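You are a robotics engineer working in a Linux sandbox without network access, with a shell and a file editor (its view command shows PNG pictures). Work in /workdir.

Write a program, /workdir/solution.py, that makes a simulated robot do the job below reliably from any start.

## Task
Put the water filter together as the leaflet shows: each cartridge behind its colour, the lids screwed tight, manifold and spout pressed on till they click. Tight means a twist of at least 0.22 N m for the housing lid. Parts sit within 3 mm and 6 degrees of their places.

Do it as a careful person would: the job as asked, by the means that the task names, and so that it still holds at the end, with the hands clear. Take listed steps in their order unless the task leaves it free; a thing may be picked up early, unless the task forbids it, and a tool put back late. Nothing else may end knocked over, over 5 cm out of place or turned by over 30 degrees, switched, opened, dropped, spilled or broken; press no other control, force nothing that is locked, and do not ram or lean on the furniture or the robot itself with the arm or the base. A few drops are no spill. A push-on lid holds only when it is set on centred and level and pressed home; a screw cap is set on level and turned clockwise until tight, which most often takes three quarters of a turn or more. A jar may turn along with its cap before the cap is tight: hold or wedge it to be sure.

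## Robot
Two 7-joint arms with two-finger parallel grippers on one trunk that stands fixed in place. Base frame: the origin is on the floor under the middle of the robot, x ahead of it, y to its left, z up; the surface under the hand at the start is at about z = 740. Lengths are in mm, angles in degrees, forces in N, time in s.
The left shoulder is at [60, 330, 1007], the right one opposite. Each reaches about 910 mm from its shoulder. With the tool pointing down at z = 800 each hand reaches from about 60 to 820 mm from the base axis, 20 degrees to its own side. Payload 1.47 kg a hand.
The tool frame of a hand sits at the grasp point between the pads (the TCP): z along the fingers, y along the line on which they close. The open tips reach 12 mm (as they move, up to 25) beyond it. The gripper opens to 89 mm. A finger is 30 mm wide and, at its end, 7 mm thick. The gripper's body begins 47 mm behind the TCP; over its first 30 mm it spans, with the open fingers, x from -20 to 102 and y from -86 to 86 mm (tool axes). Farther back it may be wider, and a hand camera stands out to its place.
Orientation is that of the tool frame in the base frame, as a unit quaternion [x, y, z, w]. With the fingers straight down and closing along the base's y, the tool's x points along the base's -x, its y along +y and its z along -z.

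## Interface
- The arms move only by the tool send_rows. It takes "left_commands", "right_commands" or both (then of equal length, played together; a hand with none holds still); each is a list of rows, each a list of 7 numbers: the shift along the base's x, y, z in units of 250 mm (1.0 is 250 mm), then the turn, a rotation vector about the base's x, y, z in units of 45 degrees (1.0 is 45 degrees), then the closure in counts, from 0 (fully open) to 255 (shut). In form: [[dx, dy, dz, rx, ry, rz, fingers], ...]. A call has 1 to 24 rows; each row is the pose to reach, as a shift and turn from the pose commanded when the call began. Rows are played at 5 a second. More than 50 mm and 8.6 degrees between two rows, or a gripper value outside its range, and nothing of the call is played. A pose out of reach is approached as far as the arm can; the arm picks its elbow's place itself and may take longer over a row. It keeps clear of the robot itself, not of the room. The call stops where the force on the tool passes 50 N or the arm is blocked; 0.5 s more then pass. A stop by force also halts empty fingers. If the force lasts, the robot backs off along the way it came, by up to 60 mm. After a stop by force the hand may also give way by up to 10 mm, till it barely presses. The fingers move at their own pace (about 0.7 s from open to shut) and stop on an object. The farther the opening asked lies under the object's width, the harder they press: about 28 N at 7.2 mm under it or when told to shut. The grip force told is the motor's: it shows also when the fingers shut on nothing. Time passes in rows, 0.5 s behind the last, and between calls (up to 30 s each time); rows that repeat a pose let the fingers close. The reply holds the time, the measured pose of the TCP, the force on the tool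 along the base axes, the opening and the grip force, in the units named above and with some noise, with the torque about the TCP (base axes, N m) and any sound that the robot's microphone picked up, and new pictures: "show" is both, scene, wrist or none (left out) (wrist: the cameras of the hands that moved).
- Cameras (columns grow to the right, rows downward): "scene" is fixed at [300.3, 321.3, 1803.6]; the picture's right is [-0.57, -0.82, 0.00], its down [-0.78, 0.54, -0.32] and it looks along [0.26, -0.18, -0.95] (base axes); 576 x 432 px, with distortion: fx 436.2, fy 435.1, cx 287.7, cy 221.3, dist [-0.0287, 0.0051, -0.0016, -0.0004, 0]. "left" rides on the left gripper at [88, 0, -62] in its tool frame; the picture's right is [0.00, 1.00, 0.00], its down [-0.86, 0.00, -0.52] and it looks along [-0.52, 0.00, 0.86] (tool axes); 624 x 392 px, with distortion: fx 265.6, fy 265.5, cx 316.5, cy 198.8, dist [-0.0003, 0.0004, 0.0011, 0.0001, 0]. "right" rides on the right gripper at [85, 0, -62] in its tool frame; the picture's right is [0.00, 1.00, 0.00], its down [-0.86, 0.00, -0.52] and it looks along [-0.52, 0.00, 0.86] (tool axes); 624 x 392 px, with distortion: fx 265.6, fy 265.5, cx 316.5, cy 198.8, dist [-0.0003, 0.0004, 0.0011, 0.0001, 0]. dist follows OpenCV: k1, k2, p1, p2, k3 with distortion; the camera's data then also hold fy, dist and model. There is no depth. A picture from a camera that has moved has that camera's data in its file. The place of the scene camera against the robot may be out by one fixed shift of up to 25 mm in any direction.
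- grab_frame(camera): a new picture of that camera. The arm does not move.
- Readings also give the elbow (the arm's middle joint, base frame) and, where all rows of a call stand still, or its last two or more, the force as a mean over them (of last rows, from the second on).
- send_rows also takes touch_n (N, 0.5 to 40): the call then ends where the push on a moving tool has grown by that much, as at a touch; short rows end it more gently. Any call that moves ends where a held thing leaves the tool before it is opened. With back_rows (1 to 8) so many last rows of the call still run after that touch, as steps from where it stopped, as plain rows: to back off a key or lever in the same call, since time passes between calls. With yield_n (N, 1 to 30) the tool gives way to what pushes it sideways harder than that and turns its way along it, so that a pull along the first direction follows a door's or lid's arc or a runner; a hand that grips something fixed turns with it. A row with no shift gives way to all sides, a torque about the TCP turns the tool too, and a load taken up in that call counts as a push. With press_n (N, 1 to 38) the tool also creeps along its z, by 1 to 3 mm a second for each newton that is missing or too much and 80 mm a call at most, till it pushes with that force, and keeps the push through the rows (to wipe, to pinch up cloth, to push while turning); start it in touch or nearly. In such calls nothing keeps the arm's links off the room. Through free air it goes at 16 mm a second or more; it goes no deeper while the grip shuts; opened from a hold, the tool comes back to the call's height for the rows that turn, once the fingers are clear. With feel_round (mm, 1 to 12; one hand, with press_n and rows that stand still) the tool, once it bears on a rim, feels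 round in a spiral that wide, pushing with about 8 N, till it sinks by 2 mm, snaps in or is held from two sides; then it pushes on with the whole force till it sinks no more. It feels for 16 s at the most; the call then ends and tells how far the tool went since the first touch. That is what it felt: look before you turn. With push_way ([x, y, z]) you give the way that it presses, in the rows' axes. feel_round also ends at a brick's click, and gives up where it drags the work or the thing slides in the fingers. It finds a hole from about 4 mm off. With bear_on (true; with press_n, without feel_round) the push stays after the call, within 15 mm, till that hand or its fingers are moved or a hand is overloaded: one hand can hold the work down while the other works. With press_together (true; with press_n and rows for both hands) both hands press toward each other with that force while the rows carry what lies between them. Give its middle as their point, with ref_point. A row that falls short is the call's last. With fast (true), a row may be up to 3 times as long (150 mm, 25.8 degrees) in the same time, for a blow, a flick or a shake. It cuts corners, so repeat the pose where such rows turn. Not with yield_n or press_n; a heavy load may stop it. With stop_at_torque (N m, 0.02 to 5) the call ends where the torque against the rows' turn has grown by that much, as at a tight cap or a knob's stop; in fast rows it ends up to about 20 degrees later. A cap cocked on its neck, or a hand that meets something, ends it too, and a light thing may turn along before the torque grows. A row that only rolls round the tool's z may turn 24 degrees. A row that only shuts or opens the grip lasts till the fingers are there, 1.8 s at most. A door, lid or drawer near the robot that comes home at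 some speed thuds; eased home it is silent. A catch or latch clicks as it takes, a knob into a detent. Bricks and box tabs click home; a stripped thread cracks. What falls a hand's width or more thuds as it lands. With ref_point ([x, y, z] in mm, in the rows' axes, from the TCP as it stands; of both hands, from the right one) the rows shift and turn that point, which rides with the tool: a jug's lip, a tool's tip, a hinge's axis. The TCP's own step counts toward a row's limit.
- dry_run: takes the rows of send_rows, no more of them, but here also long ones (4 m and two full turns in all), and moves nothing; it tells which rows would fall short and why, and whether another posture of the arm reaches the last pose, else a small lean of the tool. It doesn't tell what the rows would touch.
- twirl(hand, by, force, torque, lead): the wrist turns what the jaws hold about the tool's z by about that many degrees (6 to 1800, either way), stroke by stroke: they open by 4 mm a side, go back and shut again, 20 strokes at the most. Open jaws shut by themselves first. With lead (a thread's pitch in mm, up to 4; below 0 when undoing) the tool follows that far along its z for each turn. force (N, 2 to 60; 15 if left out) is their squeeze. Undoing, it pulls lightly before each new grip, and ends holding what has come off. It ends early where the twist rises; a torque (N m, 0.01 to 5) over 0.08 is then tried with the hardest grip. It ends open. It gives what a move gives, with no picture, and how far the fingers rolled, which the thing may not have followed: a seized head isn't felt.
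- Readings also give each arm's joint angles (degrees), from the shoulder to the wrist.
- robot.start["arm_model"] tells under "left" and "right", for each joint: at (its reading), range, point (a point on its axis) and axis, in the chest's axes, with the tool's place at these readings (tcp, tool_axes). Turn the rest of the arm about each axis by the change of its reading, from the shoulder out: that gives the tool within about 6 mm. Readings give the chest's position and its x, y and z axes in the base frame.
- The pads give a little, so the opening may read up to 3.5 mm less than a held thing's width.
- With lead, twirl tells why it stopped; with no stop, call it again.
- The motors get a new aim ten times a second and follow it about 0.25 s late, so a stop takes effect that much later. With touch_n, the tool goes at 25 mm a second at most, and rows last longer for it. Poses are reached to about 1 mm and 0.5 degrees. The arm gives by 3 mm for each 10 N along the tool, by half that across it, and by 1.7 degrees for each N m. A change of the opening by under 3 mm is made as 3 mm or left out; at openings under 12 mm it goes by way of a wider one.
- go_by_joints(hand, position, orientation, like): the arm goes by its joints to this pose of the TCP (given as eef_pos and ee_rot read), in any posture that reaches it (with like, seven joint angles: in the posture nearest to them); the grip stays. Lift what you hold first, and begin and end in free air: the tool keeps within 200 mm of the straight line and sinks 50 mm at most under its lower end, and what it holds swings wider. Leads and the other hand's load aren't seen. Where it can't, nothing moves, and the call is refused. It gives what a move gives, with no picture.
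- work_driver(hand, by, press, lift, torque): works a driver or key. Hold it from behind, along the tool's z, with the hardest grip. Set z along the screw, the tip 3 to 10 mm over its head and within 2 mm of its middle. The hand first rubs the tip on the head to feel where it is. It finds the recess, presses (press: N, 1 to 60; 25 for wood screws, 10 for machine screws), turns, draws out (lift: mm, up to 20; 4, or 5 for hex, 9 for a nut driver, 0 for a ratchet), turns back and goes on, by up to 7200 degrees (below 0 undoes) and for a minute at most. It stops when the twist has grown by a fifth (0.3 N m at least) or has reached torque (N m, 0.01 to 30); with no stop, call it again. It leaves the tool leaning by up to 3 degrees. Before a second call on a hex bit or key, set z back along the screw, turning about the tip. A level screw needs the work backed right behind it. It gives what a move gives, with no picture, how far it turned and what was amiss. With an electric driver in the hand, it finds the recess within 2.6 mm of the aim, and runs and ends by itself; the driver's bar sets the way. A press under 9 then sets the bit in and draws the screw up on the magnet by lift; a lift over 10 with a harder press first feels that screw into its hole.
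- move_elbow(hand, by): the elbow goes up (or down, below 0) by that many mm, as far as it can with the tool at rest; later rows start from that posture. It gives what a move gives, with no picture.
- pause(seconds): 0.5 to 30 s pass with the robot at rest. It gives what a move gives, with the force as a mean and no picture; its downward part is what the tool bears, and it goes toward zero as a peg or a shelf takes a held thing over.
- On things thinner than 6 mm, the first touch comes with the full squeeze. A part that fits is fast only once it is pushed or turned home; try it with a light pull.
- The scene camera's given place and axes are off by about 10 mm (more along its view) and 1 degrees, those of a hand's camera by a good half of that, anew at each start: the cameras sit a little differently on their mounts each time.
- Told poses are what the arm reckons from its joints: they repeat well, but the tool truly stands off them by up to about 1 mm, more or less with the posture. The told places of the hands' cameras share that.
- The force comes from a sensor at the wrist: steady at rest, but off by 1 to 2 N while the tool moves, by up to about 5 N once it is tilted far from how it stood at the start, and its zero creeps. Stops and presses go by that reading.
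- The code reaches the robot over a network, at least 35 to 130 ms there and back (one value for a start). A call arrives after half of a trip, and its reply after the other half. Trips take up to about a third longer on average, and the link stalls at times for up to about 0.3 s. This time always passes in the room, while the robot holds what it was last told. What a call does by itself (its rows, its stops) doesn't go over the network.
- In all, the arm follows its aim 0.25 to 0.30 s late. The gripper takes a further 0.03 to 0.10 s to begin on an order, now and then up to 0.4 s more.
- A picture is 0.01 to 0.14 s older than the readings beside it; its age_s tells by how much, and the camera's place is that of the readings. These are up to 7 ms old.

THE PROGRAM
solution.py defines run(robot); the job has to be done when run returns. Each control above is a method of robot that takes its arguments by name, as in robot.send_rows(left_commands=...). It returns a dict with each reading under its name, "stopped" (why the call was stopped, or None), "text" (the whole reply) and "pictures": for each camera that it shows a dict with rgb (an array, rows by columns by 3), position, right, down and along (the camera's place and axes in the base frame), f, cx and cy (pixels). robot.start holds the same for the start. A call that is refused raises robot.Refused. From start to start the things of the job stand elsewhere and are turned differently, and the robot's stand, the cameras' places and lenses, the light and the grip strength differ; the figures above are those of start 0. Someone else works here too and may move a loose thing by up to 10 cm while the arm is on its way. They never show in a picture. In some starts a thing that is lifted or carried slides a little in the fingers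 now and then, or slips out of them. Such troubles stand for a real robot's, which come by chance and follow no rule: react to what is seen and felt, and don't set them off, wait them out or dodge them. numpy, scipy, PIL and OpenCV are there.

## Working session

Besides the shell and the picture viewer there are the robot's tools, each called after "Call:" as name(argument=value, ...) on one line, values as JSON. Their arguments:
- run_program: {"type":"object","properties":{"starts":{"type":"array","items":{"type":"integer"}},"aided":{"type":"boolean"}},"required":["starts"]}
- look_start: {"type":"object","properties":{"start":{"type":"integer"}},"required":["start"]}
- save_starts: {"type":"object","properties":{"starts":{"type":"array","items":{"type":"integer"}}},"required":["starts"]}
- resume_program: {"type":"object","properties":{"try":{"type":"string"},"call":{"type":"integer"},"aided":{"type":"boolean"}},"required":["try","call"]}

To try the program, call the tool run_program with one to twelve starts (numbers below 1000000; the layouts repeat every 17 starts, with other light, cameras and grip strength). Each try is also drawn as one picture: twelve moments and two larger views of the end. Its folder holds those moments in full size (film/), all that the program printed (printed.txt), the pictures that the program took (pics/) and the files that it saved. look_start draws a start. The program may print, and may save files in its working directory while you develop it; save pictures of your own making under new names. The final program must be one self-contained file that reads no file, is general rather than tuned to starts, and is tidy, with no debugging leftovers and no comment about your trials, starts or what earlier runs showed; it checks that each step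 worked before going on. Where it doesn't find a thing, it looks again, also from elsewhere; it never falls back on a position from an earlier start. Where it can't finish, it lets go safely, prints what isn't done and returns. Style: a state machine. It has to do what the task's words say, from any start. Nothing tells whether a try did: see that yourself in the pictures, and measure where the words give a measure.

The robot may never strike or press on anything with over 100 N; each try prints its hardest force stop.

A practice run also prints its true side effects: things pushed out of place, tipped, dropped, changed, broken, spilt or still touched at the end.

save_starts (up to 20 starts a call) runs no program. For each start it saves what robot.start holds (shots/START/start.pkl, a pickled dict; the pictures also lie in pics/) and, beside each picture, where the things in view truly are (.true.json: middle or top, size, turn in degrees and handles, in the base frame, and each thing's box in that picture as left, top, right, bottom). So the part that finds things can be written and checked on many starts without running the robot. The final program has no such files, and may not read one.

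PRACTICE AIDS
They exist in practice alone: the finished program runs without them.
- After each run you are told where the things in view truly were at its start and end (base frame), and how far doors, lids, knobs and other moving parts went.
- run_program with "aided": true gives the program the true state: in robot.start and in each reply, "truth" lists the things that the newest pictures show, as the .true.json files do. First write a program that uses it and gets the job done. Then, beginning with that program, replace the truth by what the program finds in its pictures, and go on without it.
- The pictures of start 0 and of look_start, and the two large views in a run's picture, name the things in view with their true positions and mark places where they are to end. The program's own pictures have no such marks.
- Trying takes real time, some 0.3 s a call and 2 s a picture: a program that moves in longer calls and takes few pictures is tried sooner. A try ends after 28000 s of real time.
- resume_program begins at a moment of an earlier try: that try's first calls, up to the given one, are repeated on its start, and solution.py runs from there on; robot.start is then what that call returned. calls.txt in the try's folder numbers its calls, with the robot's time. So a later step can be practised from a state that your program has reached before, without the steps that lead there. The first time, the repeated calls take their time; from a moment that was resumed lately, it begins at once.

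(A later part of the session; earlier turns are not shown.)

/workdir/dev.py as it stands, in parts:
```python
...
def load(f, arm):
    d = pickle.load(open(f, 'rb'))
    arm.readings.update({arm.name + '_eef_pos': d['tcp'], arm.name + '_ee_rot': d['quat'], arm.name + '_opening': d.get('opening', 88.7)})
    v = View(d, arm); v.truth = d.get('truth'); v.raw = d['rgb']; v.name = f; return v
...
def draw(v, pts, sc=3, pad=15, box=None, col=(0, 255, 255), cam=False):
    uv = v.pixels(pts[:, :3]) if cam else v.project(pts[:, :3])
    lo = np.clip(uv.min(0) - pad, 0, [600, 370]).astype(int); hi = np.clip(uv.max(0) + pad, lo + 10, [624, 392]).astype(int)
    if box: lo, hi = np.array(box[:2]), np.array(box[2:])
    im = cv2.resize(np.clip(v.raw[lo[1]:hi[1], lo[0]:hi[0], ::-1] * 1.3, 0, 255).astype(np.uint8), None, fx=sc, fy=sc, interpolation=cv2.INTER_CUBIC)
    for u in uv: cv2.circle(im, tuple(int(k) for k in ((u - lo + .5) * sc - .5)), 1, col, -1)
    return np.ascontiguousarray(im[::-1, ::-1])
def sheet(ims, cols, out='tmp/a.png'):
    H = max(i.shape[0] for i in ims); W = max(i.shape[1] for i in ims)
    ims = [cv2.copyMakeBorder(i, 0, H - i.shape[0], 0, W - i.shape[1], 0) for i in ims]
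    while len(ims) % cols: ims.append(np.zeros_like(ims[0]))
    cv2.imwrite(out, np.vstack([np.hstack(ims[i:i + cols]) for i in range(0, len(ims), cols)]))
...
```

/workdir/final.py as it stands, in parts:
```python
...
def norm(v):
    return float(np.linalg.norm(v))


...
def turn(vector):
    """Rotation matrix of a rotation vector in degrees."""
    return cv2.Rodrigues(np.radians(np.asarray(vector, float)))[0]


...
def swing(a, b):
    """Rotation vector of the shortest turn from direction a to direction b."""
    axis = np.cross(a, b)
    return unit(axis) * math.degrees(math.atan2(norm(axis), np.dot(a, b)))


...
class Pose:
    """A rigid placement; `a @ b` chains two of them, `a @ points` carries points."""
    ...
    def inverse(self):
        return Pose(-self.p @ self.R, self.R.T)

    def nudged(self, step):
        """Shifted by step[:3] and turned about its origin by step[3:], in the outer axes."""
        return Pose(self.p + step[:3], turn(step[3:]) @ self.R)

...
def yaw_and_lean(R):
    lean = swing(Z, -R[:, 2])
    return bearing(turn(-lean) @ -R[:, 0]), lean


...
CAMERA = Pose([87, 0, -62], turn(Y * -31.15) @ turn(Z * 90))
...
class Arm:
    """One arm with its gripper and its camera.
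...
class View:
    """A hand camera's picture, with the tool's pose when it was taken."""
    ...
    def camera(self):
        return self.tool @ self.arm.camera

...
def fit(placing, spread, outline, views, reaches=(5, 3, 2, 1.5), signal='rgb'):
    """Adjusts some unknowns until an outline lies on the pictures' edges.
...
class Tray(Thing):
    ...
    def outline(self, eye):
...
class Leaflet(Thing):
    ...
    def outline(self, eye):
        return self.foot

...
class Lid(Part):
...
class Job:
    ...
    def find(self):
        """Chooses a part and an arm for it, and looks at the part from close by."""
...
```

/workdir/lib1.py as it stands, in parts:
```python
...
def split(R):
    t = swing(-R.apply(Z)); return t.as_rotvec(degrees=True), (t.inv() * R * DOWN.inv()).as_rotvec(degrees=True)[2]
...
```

```bash
cd /workdir && cat > t38.py <<'E'
import cv2, numpy as np, sys, glob
d=sys.argv[1]; cols=int(sys.argv[2]); ims=[]
for n in sys.argv[3:]:
    f=glob.glob(f'runs/{d}/pics/{int(n):03d}_*.png')[0]
    im=cv2.imread(f); cv2.putText(im,str(n),(5,15),0,.5,(0,255,255),1); ims.append(im)
while len(ims)%cols: ims.append(np.zeros_like(ims[0]))
cv2.imwrite('tmp/a.png',np.vstack([np.hstack(ims[i:i+cols]) for i in range(0,len(ims),cols)]))
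E
python t38.py 097_start137 3 358 361 374 376 385 387 389 392 394; sed -n 295,330p runs/097_start137/calls.txt | awk '{printf "%s %s %s; ", $1,$2,($4=="send_rows"?"":$4)}'
```

```text
295 498.9 ; 296 499.9 ; 297 500.8 ; 298 502.4 ; 299 503.3 ; 300 505.6 ; 301 507.0 ; 302 507.9 ; 303 569.4 twirl; 304 570.5 ; 305 572.1 ; 306 576.9 ; 307 578.6 ; 308 580.2 ; 309 581.1 ; 310 584.4 ; 311 585.8 go_by_joints; 312 588.2 ; 313 589.1 ; 314 590.2 ; 315 592.3 ; 316 593.1 ; 317 594.4 ; 318 595.3 ; 319 596.2 ; 320 597.0 ; 321 597.9 ; 322 601.5 ; 323 603.0 ; 324 604.2 ; 325 606.1 ; 326 607.0 ; 327 612.0 ; 328 612.9 ; 329 615.1 ; 330 616.0 ; 
```

View /workdir/tmp/a.png

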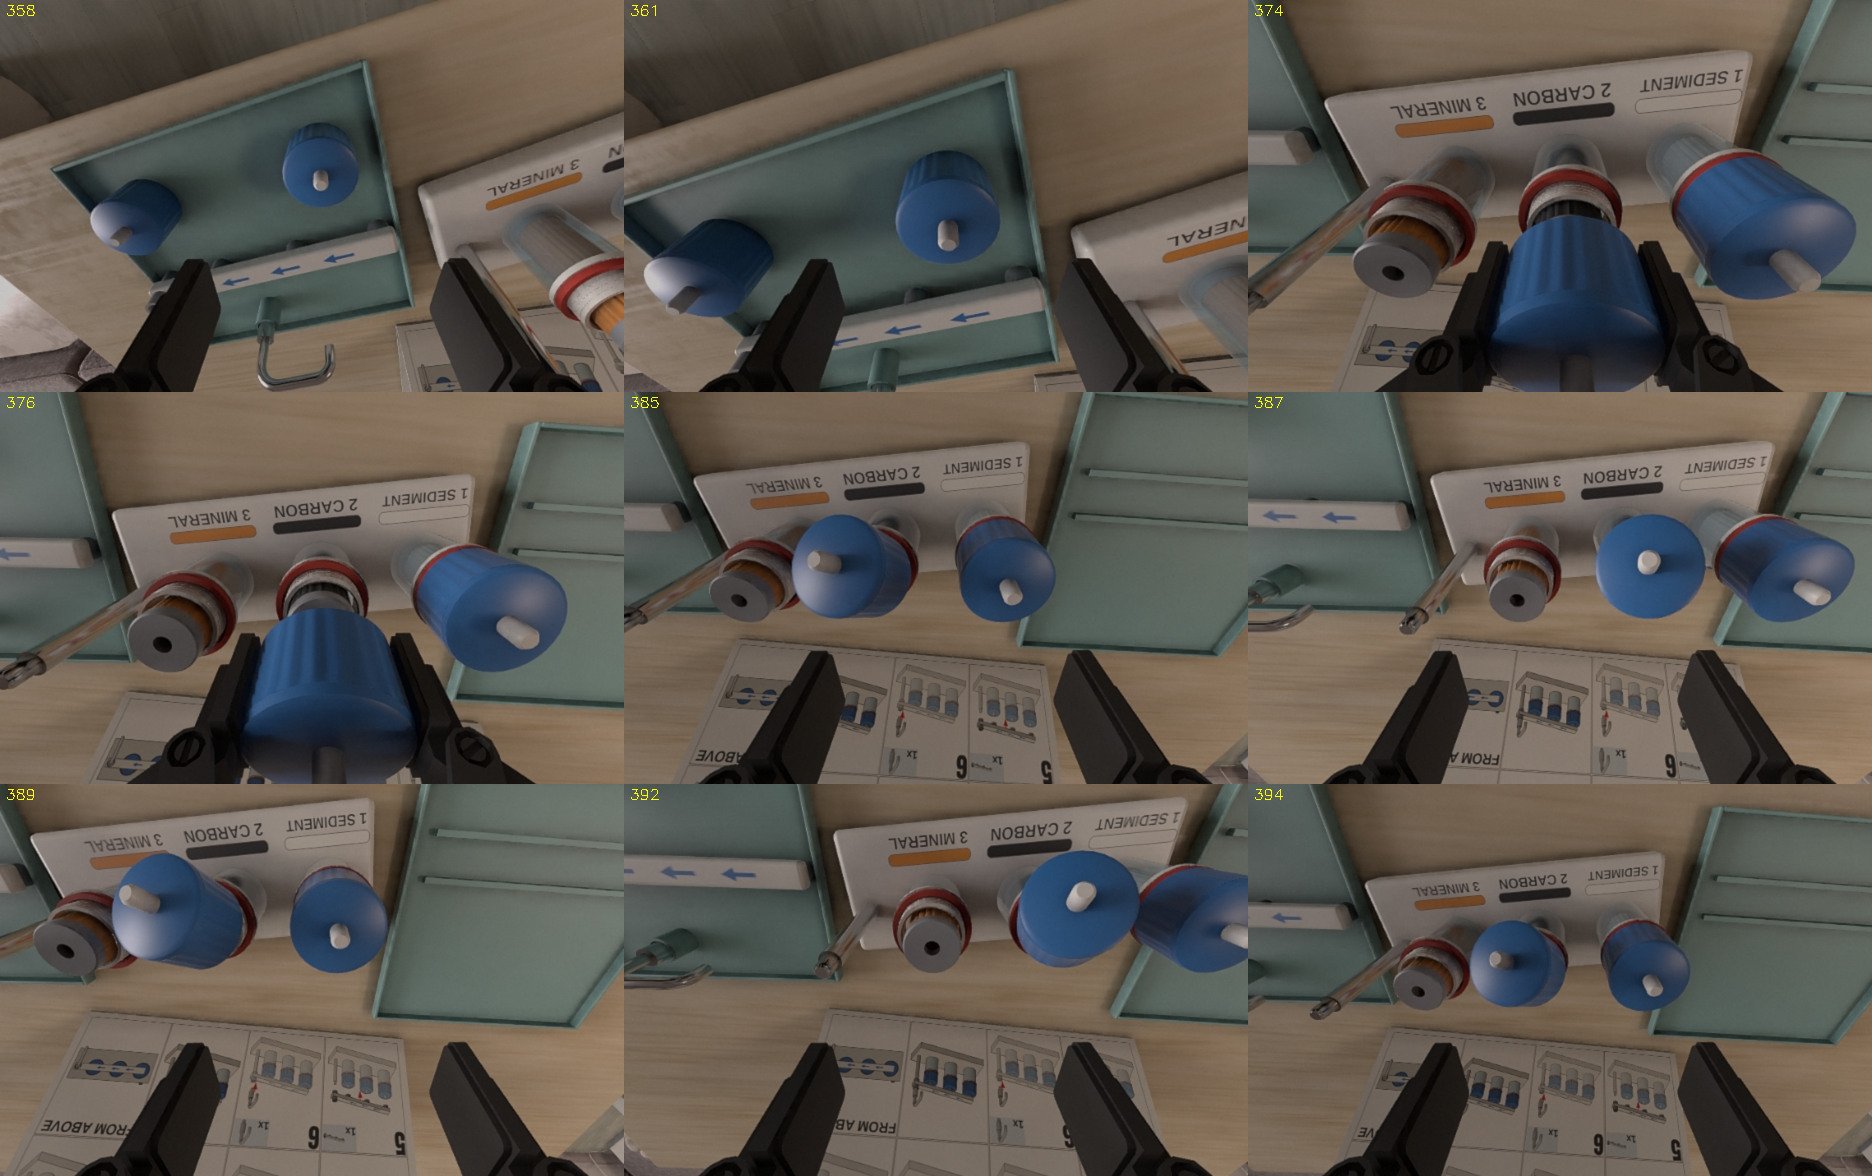

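```bash
cd /workdir && python - <<'E'
import json,glob
from src.f_job import *
np.set_printoptions(suppress=True, precision=1, linewidth=200)
for n in (321,324,338,352,354,358,361,374,376,385,387,424,427,447,450):
    d=json.load(open(glob.glob(f'runs/097_start137/pics/{n:03d}_*.json')[0]))
    if n==321: print(d.keys())
    A=np.array([d['right'],d['down'],d['along']]).T
    T=Pose(d['position'],Rotation.from_matrix(A).as_matrix())@CAMERA.inverse()
    print(n,T.p,yaw_and_lean(T.R))
E
python t38.py 097_start137 3 324 338 374 376 424 427; sed -n '/^class Lid/,/^class Manifold/p' src/d_parts.py
```

```text
dict_keys(['position', 'right', 'down', 'along', 'f', 'cx', 'cy', 'fy', 'dist', 'model', 'age_s'])
321 [ 485.9 -312.9  895.4] (-25.7957978777936, array([-0.5,  0.2,  0. ]))
324 [ 486.9 -313.5  835.5] (-44.67657774195252, array([ 0.2,  0. , -0. ]))
338 [565.5 103.8 896.6] (13.23624996530865, array([ 0.1, -0.1,  0. ]))
352 [558.7 152.2 951.4] (8.197475334744372, array([-0.4, -0.1,  0. ]))
354 [572.1  53.9 950.1] (8.296023813657083, array([ 0.2,  0. , -0. ]))
358 [ 484.1 -229.8  895.1] (-14.858204477774313, array([ 0. ,  0.1, -0. ]))
361 [ 483.7 -230.4  835.4] (-14.848235469888417, array([-0.1,  0.4,  0. ]))
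374 [575.5  18.6 897.3] (3.523863464566519, array([ 0.2,  0.2, -0. ]))
376 [581.3  19.  912.8] (3.8613341550970994, array([-0.8, 10.2,  0. ]))
385 [572.3  68.  950.9] (4.054605942106606, array([-0.2,  0.3,  0. ]))
387 [578.7 -31.  950.8] (4.158282430935449, array([ 0.1,  0.1, -0. ]))
424 [ 490.3 -396.7  895.6] (-43.54872435718687, array([-0.1,  0.1,  0. ]))
427 [ 489.3 -396.1  835.4] (-45.05688162113104, array([ 0.3, -0. ,  0. ]))
447 [ 498.2 -253.1  896.2] (-38.94331279467175, array([ 0.1, -0.1,  0. ]))
450 [ 497.7 -252.   835.8] (-29.781249543821165, array([ 0.1, -0. ,  0. ]))
class Lid(Part):
    name = 'lid'
    rests = (resting(0, TRAY_FLOOR),)
    probes = (('white', [(0, 0, 49)]), ('blue', spots(circle(Z * 38, 21, 10, 0, 110))),
              ('blue', spots(circle(Z * 8, 27, 5, 0, 50))))
    mark = probes[1]
    good_fit, apart = 0.62, 45
    bulk = np.array([(0, 0, 26, 28)])
    width, gape, tips_at, lift = 56.1, 72, 8, 62
    waists, topples = (23,), 47
    entry, seat, home = NECK_TOP, 107.8, 100.0

    def __init__(self):
        shell = spots(circle(Z * 6, 23, 6), circle(Z * 32, 23, 6))
        self.fallen = Fallen(self, [turn(Y * tip) for tip in range(15, 166, 15)],
                             (('blue', [(0, 0, 19)]), ('blue', shell)), most_alike=60, twins=end_for_end(38),
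                             is_genuine=lambda pose, views: right_way_up(pose, views, 'white', 48, -10, -0.2))

    def fallen_outline(self, eye):
        nipple = [flanks(Z * 43, 5, 8, eye, 4)] if eye[2] > 0 else []
        return np.vstack([cylinder(28, 38, eye), *nipple])

    def outline(self, eye):
        facing = bearing(eye)
        return np.vstack([circle([0, 0, 0], 28.1, 14, facing, 60), circle(Z * 38, 27.5, 32),
                          flanks(Z * 5, 28, 27, eye, 4), flanks(Z * 43, 5, 6, eye, 3),
                          circle(Z * 39.5, 5, 5, facing, 60), circle(Z * 53, 4.3, 5, facing + 180, 60)])


class Manifold(Part):
```

View /workdir/tmp/a.png

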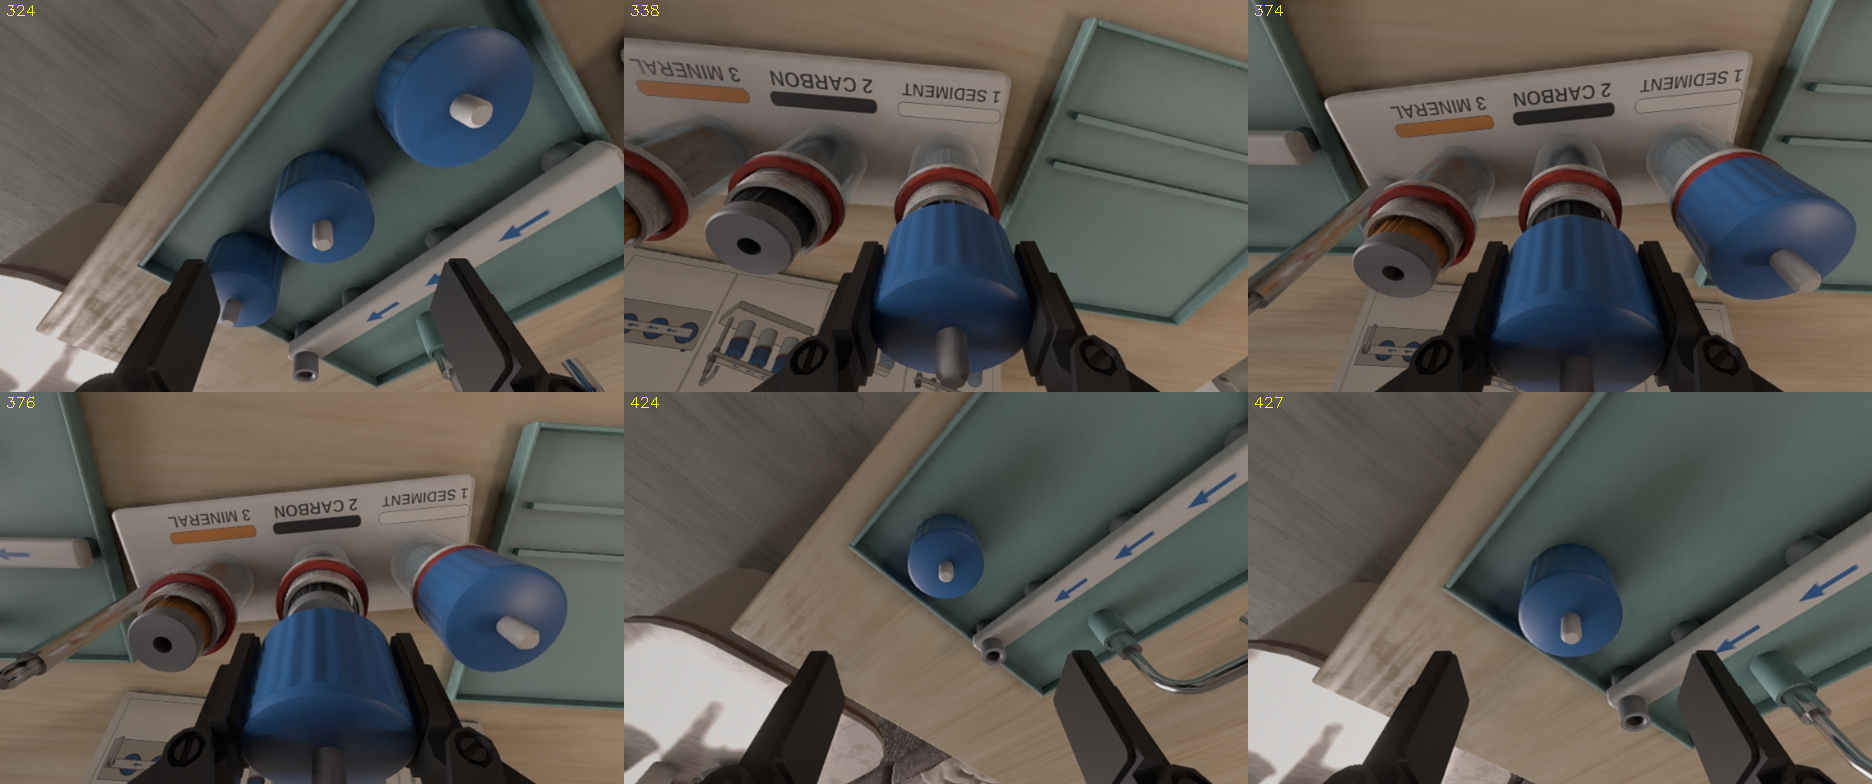

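```bash
cd /workdir && cat > t39.py <<'E'
import json,glob
from dev import *
def pic(run,n,arm,opening=88.7):
    f=glob.glob(f'runs/{run}/pics/{n:03d}_*.json')[0]; d=json.load(open(f)); d['rgb']=cv2.imread(f[:-4]+'png')[:,:,::-1]
    A=np.array([d['right'],d['down'],d['along']]).T
    T=Pose(d['position'],Rotation.from_matrix(A).as_matrix())@CAMERA.inverse()
    arm.readings.update({arm.name+'_eef_pos':T.p,arm.name+'_ee_rot':Rotation.from_matrix(T.R).as_quat(),arm.name+'_opening':opening})
    v=View(d,arm); v.raw=d['rgb']; return v
if __name__=='__main__':
    arm=Arm(None,'right',{}); arm.white=np.float32([150,140,135]); lid=Lid(); cam=arm.camera.inverse(); ims=[]
    for n in (338,374,376):
        v=pic('097_start137',n,arm,56.1); res=[]
        for dx,dz,t in itertools.product((-8,0,8),(-12,-6,0,6,12,18),(-16,-8,0,8,16)):
            h=Pose([dx,0,29+dz],turn(Y*t)@turn(X*180))
            x,q=fit(lambda x,_:cam@h.nudged(x),(3,1,3,1,5,0),lid.outline,[v],(8,5,3,2),'vivid'); g=h.nudged(x)
            res.append((q,g))
        res.sort(key=lambda r:-r[0]); shown_=[]
        for q,g in res:
            if all(norm(g.p-o.p)>2 for o in shown_):
                shown_.append(g); print(n,round(q,2),g.p.round(1),swing(-Z,g.R[:,2]).round(1))
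                if len(shown_)<=2: ims.append(draw(v,v.tool@g@lid.outline((cam@g).inverse().p)[:,:3],2,box=(200,170,450,392)))
                if len(shown_)==4: break
    sheet(ims,3)
E
python t39.py
```

```text
338 0.43 [10.9  0.7 15.5] [ 0.6  1.  -0. ]
338 0.43 [ 8.9  0.7 24. ] [ 0.  10.3 -0. ]
338 0.4 [ 2.2 -0.2 18. ] [-0.2 20.3  0. ]
338 0.4 [ 1.  -0.1 34.7] [-0.4  2.4  0. ]
374 0.83 [ 1.1  3.1 21.7] [ 0.4  0.4 -0. ]
374 0.7 [ 1.7  3.1 18. ] [ 0.1 -6.3  0. ]
374 0.41 [-1.9  1.9 23.5] [ 1.1 -0.1  0. ]
374 0.4 [10.9  0.1 15.2] [ 0.6 13.5 -0. ]
376 0.91 [ 0.9  3.1 21.8] [ 0.3  0.4 -0. ]
376 0.63 [ 1.3  2.8 18.2] [ 0.3 -6.5  0. ]
376 0.45 [-3.2  2.6 31. ] [ 0.9  6.5 -0. ]
376 0.41 [ 0.4  1.6 14.7] [  0.1 -20.5   0. ]
```

View /workdir/tmp/a.png

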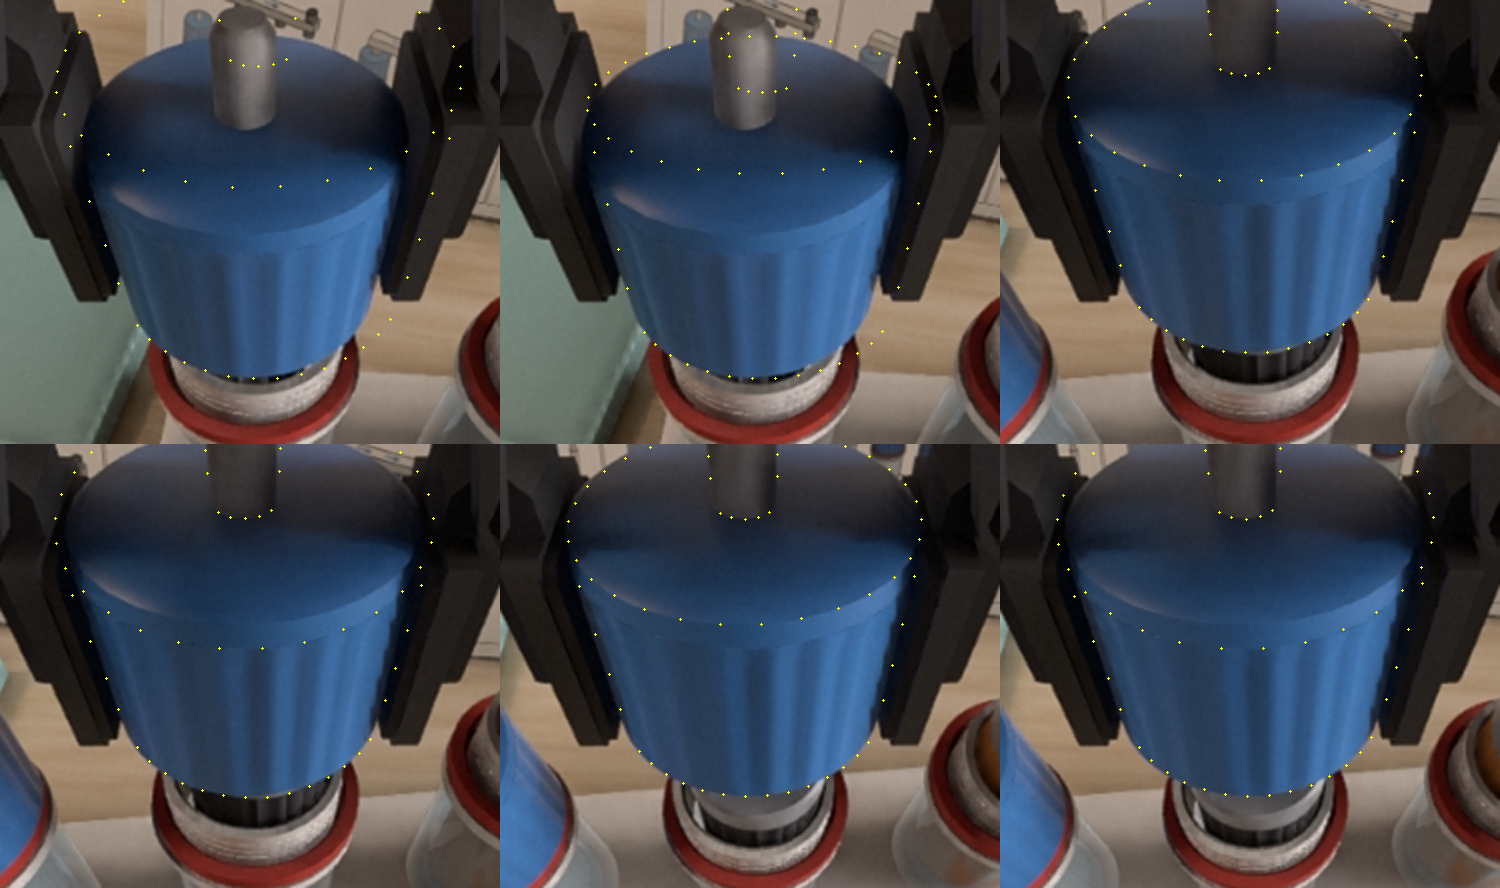

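View /workdir/runs/097_start142/film.png

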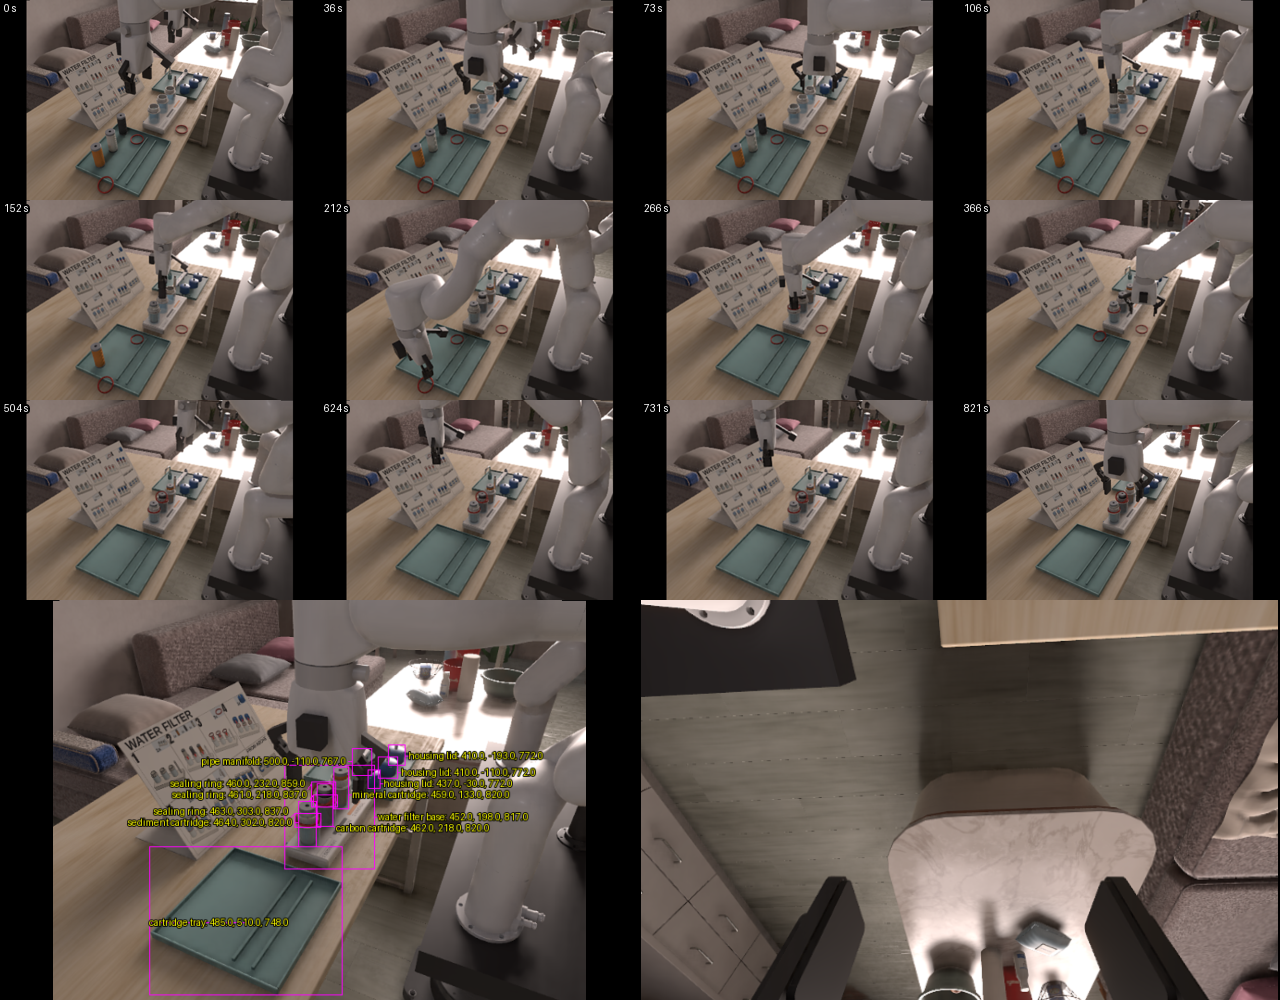

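```bash
cd /workdir && sed -i 's/h=Pose(\[dx,0,29+dz\]/h=Pose([dx,3,29+dz]/' t39.py && python t39.py && ls runs/097_start142/pics | grep png | tr '\n' ' ' | cut -c1-1500
```

```text
338 0.92 [ 1.3  3.4 30.1] [ 0.1 -0.2  0. ]
338 0.61 [ 5.2  3.2 21.6] [ 0.4 -4.6  0. ]
338 0.58 [ 3.7  3.1 24.9] [ 0.5 -2.9  0. ]
338 0.57 [ 7.4  3.  16. ] [ -0.4 -10.2   0. ]
374 0.89 [ 1.2  3.4 21.6] [ 0.1  0.3 -0. ]
374 0.73 [ 1.8  3.4 18. ] [-0.2 -6.3  0. ]
374 0.55 [-1.8  3.5 28.3] [ 0.   4.9 -0. ]
374 0.54 [-1.9  2.7 22.3] [  0.2 -10.1   0. ]
376 0.91 [ 1.   3.4 21.7] [ 0.   0.3 -0. ]
376 0.8 [ 1.6  3.4 18.1] [-0.2 -6.3  0. ]
376 0.6 [ 3.   3.3 15.2] [-0.1 -8.   0. ]
376 0.54 [-2.2  3.5 29.1] [ 0.1  5.4 -0. ]
000_left.png 000_right.png 000_scene.png 006_right.png 008_right.png 011_right.png 013_right.png 016_right.png 020_right.png 024_right.png 027_right.png 031_left.png 034_left.png 036_left.png 039_left.png 043_left.png 047_left.png 049_left.png 055_left.png 059_left.png 074_left.png 083_left.png 085_left.png 088_left.png 091_left.png 106_left.png 118_left.png 121_left.png 123_left.png 126_left.png 138_left.png 151_left.png 153_left.png 155_left.png 158_left.png 161_left.png 177_left.png 179_left.png 189_left.png 191_left.png 203_left.png 205_left.png 218_left.png 221_left.png 223_left.png 225_left.png 228_left.png 244_left.png 250_left.png 252_left.png 254_left.png 257_left.png 260_left.png 263_left.png 266_left.png 283_left.png 285_left.png 297_left.png 299_left.png 310_left.png 313_left.png 315_left.png 317_left.png 320_left.png 337_left.png 342_left.png 345_left.png 347_left.png 349_left.png 352_left.png 354_left.png 357_left.png 359_left.png 361_left.png 363_left.png 369_right.png 371_right.png 373_right.png 375_right.png 382_left.png 385_left.png 387_left.png 389_left.png 391_left.png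 393_left.png 396_right.png 399_right.png 401_right.png 403_right.png 408_left.png 410_left.png 412_left.png 415_left.png 417_left.png 419_left.png 422_right.png 424_right.png 426_right.png 428_right.png 434_left.png 436_left.png 438_left.png 440_left.png 442_left.png 444_left.png 448_right.png 450_right.png 452_right.png 454_right.png 459_left.png 461_left.png 463_left.png 465_left.png 468_l
```

```bash
cd /workdir && sed -n '/^class Ring/,/^class Lid/p' src/d_parts.py; sed -n 1,200p src/e_plan.py; python - <<'E'
import glob,re
import numpy as np
for f in sorted(glob.glob('runs/0[4-9]*/log.txt')):
    step=''
    for l in open(f):
        if l.startswith('#'): step=l.strip()
        m=re.match(r'\s+hold \[(.*?)\] d \[(.*?)\] \[(.*?)\] before err \[(.*?)\](.*)after err \[(.*?)\](.*)',l)
        if m and 'ring' not in step:
            b=np.array(m.group(4).split(),float); a=np.array(m.group(6).split(),float)
            if abs(b).max()>3.5 or abs(a).max()>3.5: print(f.split('/')[1],step[step.find('['):][:18],'d',m.group(2),'|',m.group(3),'| before',b,'after',a,m.group(7).strip())
E
```

```text
class Ring(Part):
    name = 'sealing ring'
    radius = 26.1
    rests = (resting(0, TABLE + 2.5), resting(0, TRAY_FLOOR + 2.5), resting(-10, TABLE + 13),
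             resting(-22, TABLE + 13), resting(-22, TABLE + 18), resting(-32, TABLE + 15))
    wall = spots(circle([0, 0, 0], radius, 24))
    probes = (('red', [(radius, 0, 0)]), ('red', wall[::2]))
    mark = probes[1]
    yaw_step = 15
    section = box_corners([-2.2, -2.2], [2.2, 2.2])
    signal = 'redness'
    spread = (4, 4, 4, 8, 8, 0)
    good_fit = 0.6
    bulk = np.c_[wall, np.full(len(wall), 2.5)]
    width, gape, lift, looks = 8.6, 21, 30, 2
    slack = (1, 1, 0.7, 8, 8, 2)
    entry, seat, home = 132.5, 132.5, FLANGE_TOP + 1.5

    def __init__(self):
        self.fallen = Fallen(self, [turn(Y * -tip) for tip in range(0, 91, 15)], self.probes)

    def aspect(self, pose):
        return self

    def outline(self, eye, count=32, spread=180.0):
        """Both borders of its wall, whose section is square."""
        wall = circle([0, 0, 0], self.radius, count, bearing(eye), spread)
        points, along = wall[:, :3], wall[:, 3:]
        corners = self.section[:, :1] * points[:, None] / self.radius + self.section[:, 1:] * Z
        right = np.cross(along, eye - points)
        corner = corners[np.arange(count), np.einsum('ijk,ik->ij', corners, right).argmax(1)]
        return np.vstack([np.c_[points + corner, along], np.c_[points - corner, -along]])

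    def seated_outline(self, eye):
        return self.outline(eye, 20, 95)

    def grips(self, pose, arm, blocks):
        """One finger inside the ring and one outside, since a grip round it only squashes it."""
        normal, half = pose.R[:, 2], self.gape / 2
        inward = heading(arm.azimuth(pose.p) + 180)
        ups = [normal] + [unit(Z + inward * slope) for slope in (0.07, 0.15, 0.3, 0.45, 0.65, 0.9, 1.2)]
        ups += [unit(normal + Z), Z] if pose.tilt > 5 else []
        sole = list(itertools.product(np.linspace(-15, 15, 7), np.linspace(-half - 7, half + 7, 9), [0]))
        wall = pose @ spots(circle([0, 0, 0], self.radius, 120))
        for spin, up, aside in itertools.product(self.spins, ups, (0, 5, -5, 10, -10)):
            along = pose.R @ heading(spin + 90)
            across = unit(np.cross(up, along))
            twisted = abs(90 - norm(swing(across, normal)))
            if twisted > 22:
                continue
            R = np.c_[np.cross(up, across), across, -up]
            tips = Pose(pose @ (24 * heading(spin)) + aside * R[:, 0] - 4.5 * up, R)
            points = tips @ sole
            tips += up * max(0, np.max(ground(blocks, points, 2) - points[:, 2]) / up[2])
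            x, y, _ = np.abs(tips.inverse() @ wall).T
            cover = np.clip(2.2 + (wall - tips.p) @ up, 0, 4.4) / 4.4
            gripped = cover * ((x < 15) & (y < half)) / 23
            trodden = cover[(x < 18.5) & (y > half - 3.2) & (y < half + 10.5)].sum()
            if gripped.sum() > 0.08 and trodden < 0.2:
                off_middle = abs(np.average((wall - pose.p) @ along, weights=gripped))
                cost = 40 * (1 - gripped.sum()) + twisted + norm(swing(up, normal)) + 0.3 * off_middle
                for half_turn in (0, 180):
                    yield tips @ Pose(Z * -tip_length(self.gape), turn(Z * half_turn)), cost

    def handles(self, pose, way):
        return [pose.p + way * step for step in (0, 8, 14)] if pose.tilt < 40 else super().handles(pose, way)

    def is_gripped(self, opening):
        return 2.5 < opening < 12

    def centred(self, held):
        return held + Y * (np.sign(held.p[1]) * 23.5 - held.p[1])

    def landings(self, home):
        hanging = [Pose(home.p + Z * 10, turn(21 * heading(angle))) for angle in range(0, 360, 45)]
        return [home, home + Z * 17, *hanging]


class Lid(Part):
from src.d_parts import *  # dev


# ---------------------------------------------------------------------------------------------
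# Keeping clear
# ---------------------------------------------------------------------------------------------
# An obstacle is an upright block with rounded corners: x, y, yaw, half length, half width, radius, top.

def block(pose, x, y, half_length, half_width, top, radius=0.0):
    return [*(pose @ [x, y, 0])[:2], bearing(pose.R[:, 0]), half_length, half_width, radius, top]


def tray_blocks(tray, rails):
    blocks = [block(tray, 0, 0, 133, 133, TRAY_FLOOR)]
    for side in (133, -133):
        blocks += [block(tray, side, 0, 2, 135, TRAY_RIM), block(tray, 0, side, 135, 2, TRAY_RIM)]
    if rails:
        blocks += [block(tray, 0, y, 114, 2.5, TRAY_FLOOR + 8) for y in (-35, -75)]
    return blocks


def base_blocks(base):
    return ([block(base, 0, -2, 146, 56, TABLE + 34), block(base, RISER_X, AXIS_Y, 0, 0, TABLE + 157, 7)]
            + [block(base, x, AXIS_Y, 0, 0, TABLE + NECK_TOP, 30) for x in SLOTS])


def leaflet_blocks(leaflet):
    return [block(leaflet, 0, 96 + 0.36 * (top - 30), 222, 100, TABLE + top) for top in range(30, 271, 30)]


def part_blocks(part, pose):
    return [[x, y, 0, 0, 0, radius, z + 1.15 * radius]
            for (x, y, z), radius in zip(pose @ part.bulk[:, :3], part.bulk[:, 3])]


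def room(blocks, points):
    """How far the points stay beside all blocks that reach up to them."""
    points = points[points[:, 2] < max(block[6] for block in blocks)]
    if not len(points):
        return 50.0
    if points[:, 2].min() < TABLE - 0.3:
        return 0.0
    high = np.array(blocks)[:, 6] > points[:, 2:] + 0.3
    return float(np.where(high, side_gaps(blocks, points), 50.0).min())


@functools.lru_cache
def gripper_points(opening):
    """Points all over the gripper, in the tool frame."""
    points = []
    for k, piece in enumerate(gripper_pieces(opening)):
        for a, b in itertools.combinations(piece, 2):
            points.append(np.linspace(a, b, 2 + int(norm(a - b) / (4 if k in (0, 3) else 12 if k < 9 else 30))))
    return np.unique(np.vstack(points).round(1), axis=0)


def in_range(arm, tool):
    return arm.spare_reach(tool) >= 0 and TWISTS[0] - 0.5 <= arm.twist(tool) <= TWISTS[1]
044_start15 [black cartridge o d  -7.   -0.4 -13.1 | -0.  -8.7 -0.  | before [ 0.4 -0.   0.2] after [5.9 4.3 2.8] tilt 8.8/1 0.56
044_start15 [black cartridge o d 0. 0. 0. | 0. 0. 0. | before [ 2.1 -0.1  6.6] after [ 2.1 -0.1  6.6] tilt 57.8/51 0.75
044_start15 [black cartridge o d 0. 0. 0. | 0. 0. 0. | before [2.1 0.  5.6] after [2.1 0.  5.6] tilt 57.7/54 0.75
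044_start15 [black cartridge o d  0.7 -0.   1.6 | 0. 0. 0. | before [ 1.5 -0.5  6.4] after [ 0.8 -0.6  4.8] tilt 57.6/54 0.66
044_start15 [black cartridge o d 0. 0. 0. | 0. 0. 0. | before [0.8 0.  4.5] after [0.8 0.  4.5] tilt 57.6/54 0.71
044_start15 [black cartridge o d 0. 0. 0. | 0. 0. 0. | before [0.5 0.3 4.6] after [0.5 0.3 4.6] tilt 58.0/55 0.73
049_start19 [manifold] d  0.1 -0.   9.2 | 0. 0. 0. | before [ 0.4 -0.7 10.1] after [ 0.4 -0.5  0.9] tilt 0.1/0 0.78
054_start36 [manifold] d -0.2 -0.1  4.1 | 0. 0. 0. | before [-0.4 -1.1  5.4] after [-0.5 -1.3  1.3] tilt 0.2/1 0.64
074_start71 [manifold] d -1.4  0.4  1.3 | 0. 0. 0. | before [-0.4 -1.2 -6.1] after [-0.1 -2.5 -7.6] tilt 0.2/3 0.4
074_start72 [lid on housing 1] d 0. 0. 0. | 0. 0. 0. | before [-0.5 -0.8 -7.1] after [-0.5 -0.8 -7.1] tilt 0.2/0 0.34
074_start72 [lid on housing 3] d 0. 0. 0. | 0. 0. 0. | before [ 0.5  0.4 -4.7] after [ 0.5  0.4 -4.7] tilt 0.3/0 0.45
074_start73 [manifold] d 0. 0. 0. | 0. 0. 0. | before [ 0.2 -0.6 -5.3] after [ 0.2 -0.6 -5.3] tilt 0.2/3 0.39
074_start74 [lid on housing 2] d 0. 0. 0. | 0. 0. 0. | before [ 0.   0.1 -4.2] after [ 0.   0.1 -4.2] tilt 0.1/0 0.56
074_start77 [lid on housing 2] d 0. 0. 0. | 0. 0. 0. | before [ 0.3  0.2 -7.1] after [ 0.3  0.2 -7.1] tilt 0.4/0 0.28
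074_start78 [manifold] d 0. 0. 0. | 0. 0. 0. | before [-0.5 -0.4 -5.8] after [-0.5 -0.4 -5.8] tilt 0.3/3 0.38
074_start80 [lid on housing 3] d 0. 0. 0. | 0. 0. 0. | before [ 0.2  0.1 -4.6] after [ 0.2  0.1 -4.6] tilt 0.2/1 0.46
074_start81 [manifold] d -2.9  0.  -1.2 | 0. 0. 0. | before [ 0.2  1.2 -3.1] after [ 0.2  4.2 -1.9] tilt 0.3/2 0.58
074_start81 [manifold] d 0. 0. 0. | 0. 0. 0. | before [ 0.2  4.2 -2.7] after [ 0.2  4.2 -2.7] tilt 0.2/2 0.61
074_start81 [manifold] d 0. 0. 0. | 0. 0. 0. | before [ 0.5  4.  -1.9] after [ 0.5  4.  -1.9] tilt 0.2/1 0.7
074_start81 [manifold] d 0. 0. 0. | 0. 0. 0. | before [ 0.2  4.1 -2.4] after [ 0.2  4.1 -2.4] tilt 0.4/1 0.7
074_start81 [manifold] d  1.1  0.2 -1.2 | 0. 0. 0. | before [ 0.8  4.  -1.7] after [ 0.6  2.9 -0.5] tilt 0.1/1 0.7
077_start72 [manifold] d -0.2 -0.   4.1 | 0. 0. 0. | before [-0.8 -0.2  5.3] after [-0.9 -0.4  1.2] tilt 0.4/0 0.77
082_start72 [manifold] d -0.5  0.1  3.9 | 0. 0. 0. | before [-0.  -0.1  5.8] after [-0.1  0.5  1.9] tilt 0.3/1 0.76
083_start85 [manifold] d -0.8  0.5  3.3 | 0. 0. 0. | before [ 0.3 -0.9  4.5] after [ 0.7 -1.3  1.2] tilt 0.2/1 0.58
083_start86 [lid on housing 1] d -3.   0.5  0.9 |  0.   3.3 -0.  | before [ 1.2 -0.6 -5.3] after [ 5.5  0.8 -6.3] tilt 3.5/0 0.48
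083_start86 [lid on housing 1] d 0. 0. 0. | 0. 0. 0. | before [ 4.8  0.6 -6.4] after [ 4.8  0.6 -6.4] tilt 0.0/3 0.62
083_start89 [orange cartridge  d 0.1 0.2 7.8 | 0. 0. 0. | before [-0.2 -0.   8.8] after [-0.2  0.2  1. ] tilt 0.2/0 0.81
087_start113 [white cartridge o d -1.6  0.2  5.5 |  0. -4.  0. | before [ 1.3 -0.3  4.8] after [ 0.3 -0.   1.5] tilt 37.8/39 0.76
087_start113 [white cartridge o d -1.5 -0.   2.1 | 0. 0. 0. | before [ 0.2 -0.2  4.4] after [1.7 0.1 2.3] tilt 38.5/37 0.71
087_start118 [lid on housing 1] d -2.5  0.8 -0.2 | -0.   3.4  0.  | before [ 0.7 -0.3 -5.7] after [ 4.7  0.8 -5.6] tilt 3.8/1 0.4
087_start118 [lid on housing 1] d  1.  -0.1 -1.9 | 0. 0. 0. | before [ 4.8  1.1 -4.2] after [ 3.7  0.9 -2.4] tilt 0.4/3 0.45
087_start120 [lid on housing 2] d  0.2 -0.3  3.6 | 0. 0. 0. | before [ 0.5 -0.2  3.8] after [ 0.8 -0.5  0.2] tilt 0.2/0 0.76
```

```bash
cd /workdir && python t38.py 097_start142 3 337 342 345 347 349 352; sed -n '295,315p' runs/097_start142/calls.txt | awk '{printf "%s %s %s; ", $1,$2,($4=="send_rows"?"":$4)}'; sed -n '275,295p' runs/097_start142/calls.txt | awk '{printf "%s %s %s; ", $1,$2,($4=="send_rows"?"":$4)}'
```

```text
295 470.5 ; 296 472.7 ; 297 474.1 ; 298 474.9 ; 299 478.2 ; 300 479.0 ; 301 482.5 ; 302 483.3 ; 303 486.8 ; 304 487.6 ; 305 493.4 ; 306 496.7 ; 307 497.5 ; 308 499.9 ; 309 500.7 ; 310 503.9 ; 311 504.7 ; 312 507.2 ; 313 508.1 ; 314 511.0 ; 315 511.8 ; 275 442.9 ; 276 446.1 ; 277 446.9 ; 278 448.6 ; 279 450.2 ; 280 451.0 ; 281 451.8 ; 282 452.6 ; 283 453.4 ; 284 454.3 ; 285 455.1 ; 286 455.9 ; 287 458.5 ; 288 459.6 ; 289 460.8 ; 290 462.0 ; 291 463.8 ; 292 464.6 ; 293 465.5 ; 294 469.1 ; 295 470.5 ; 
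```

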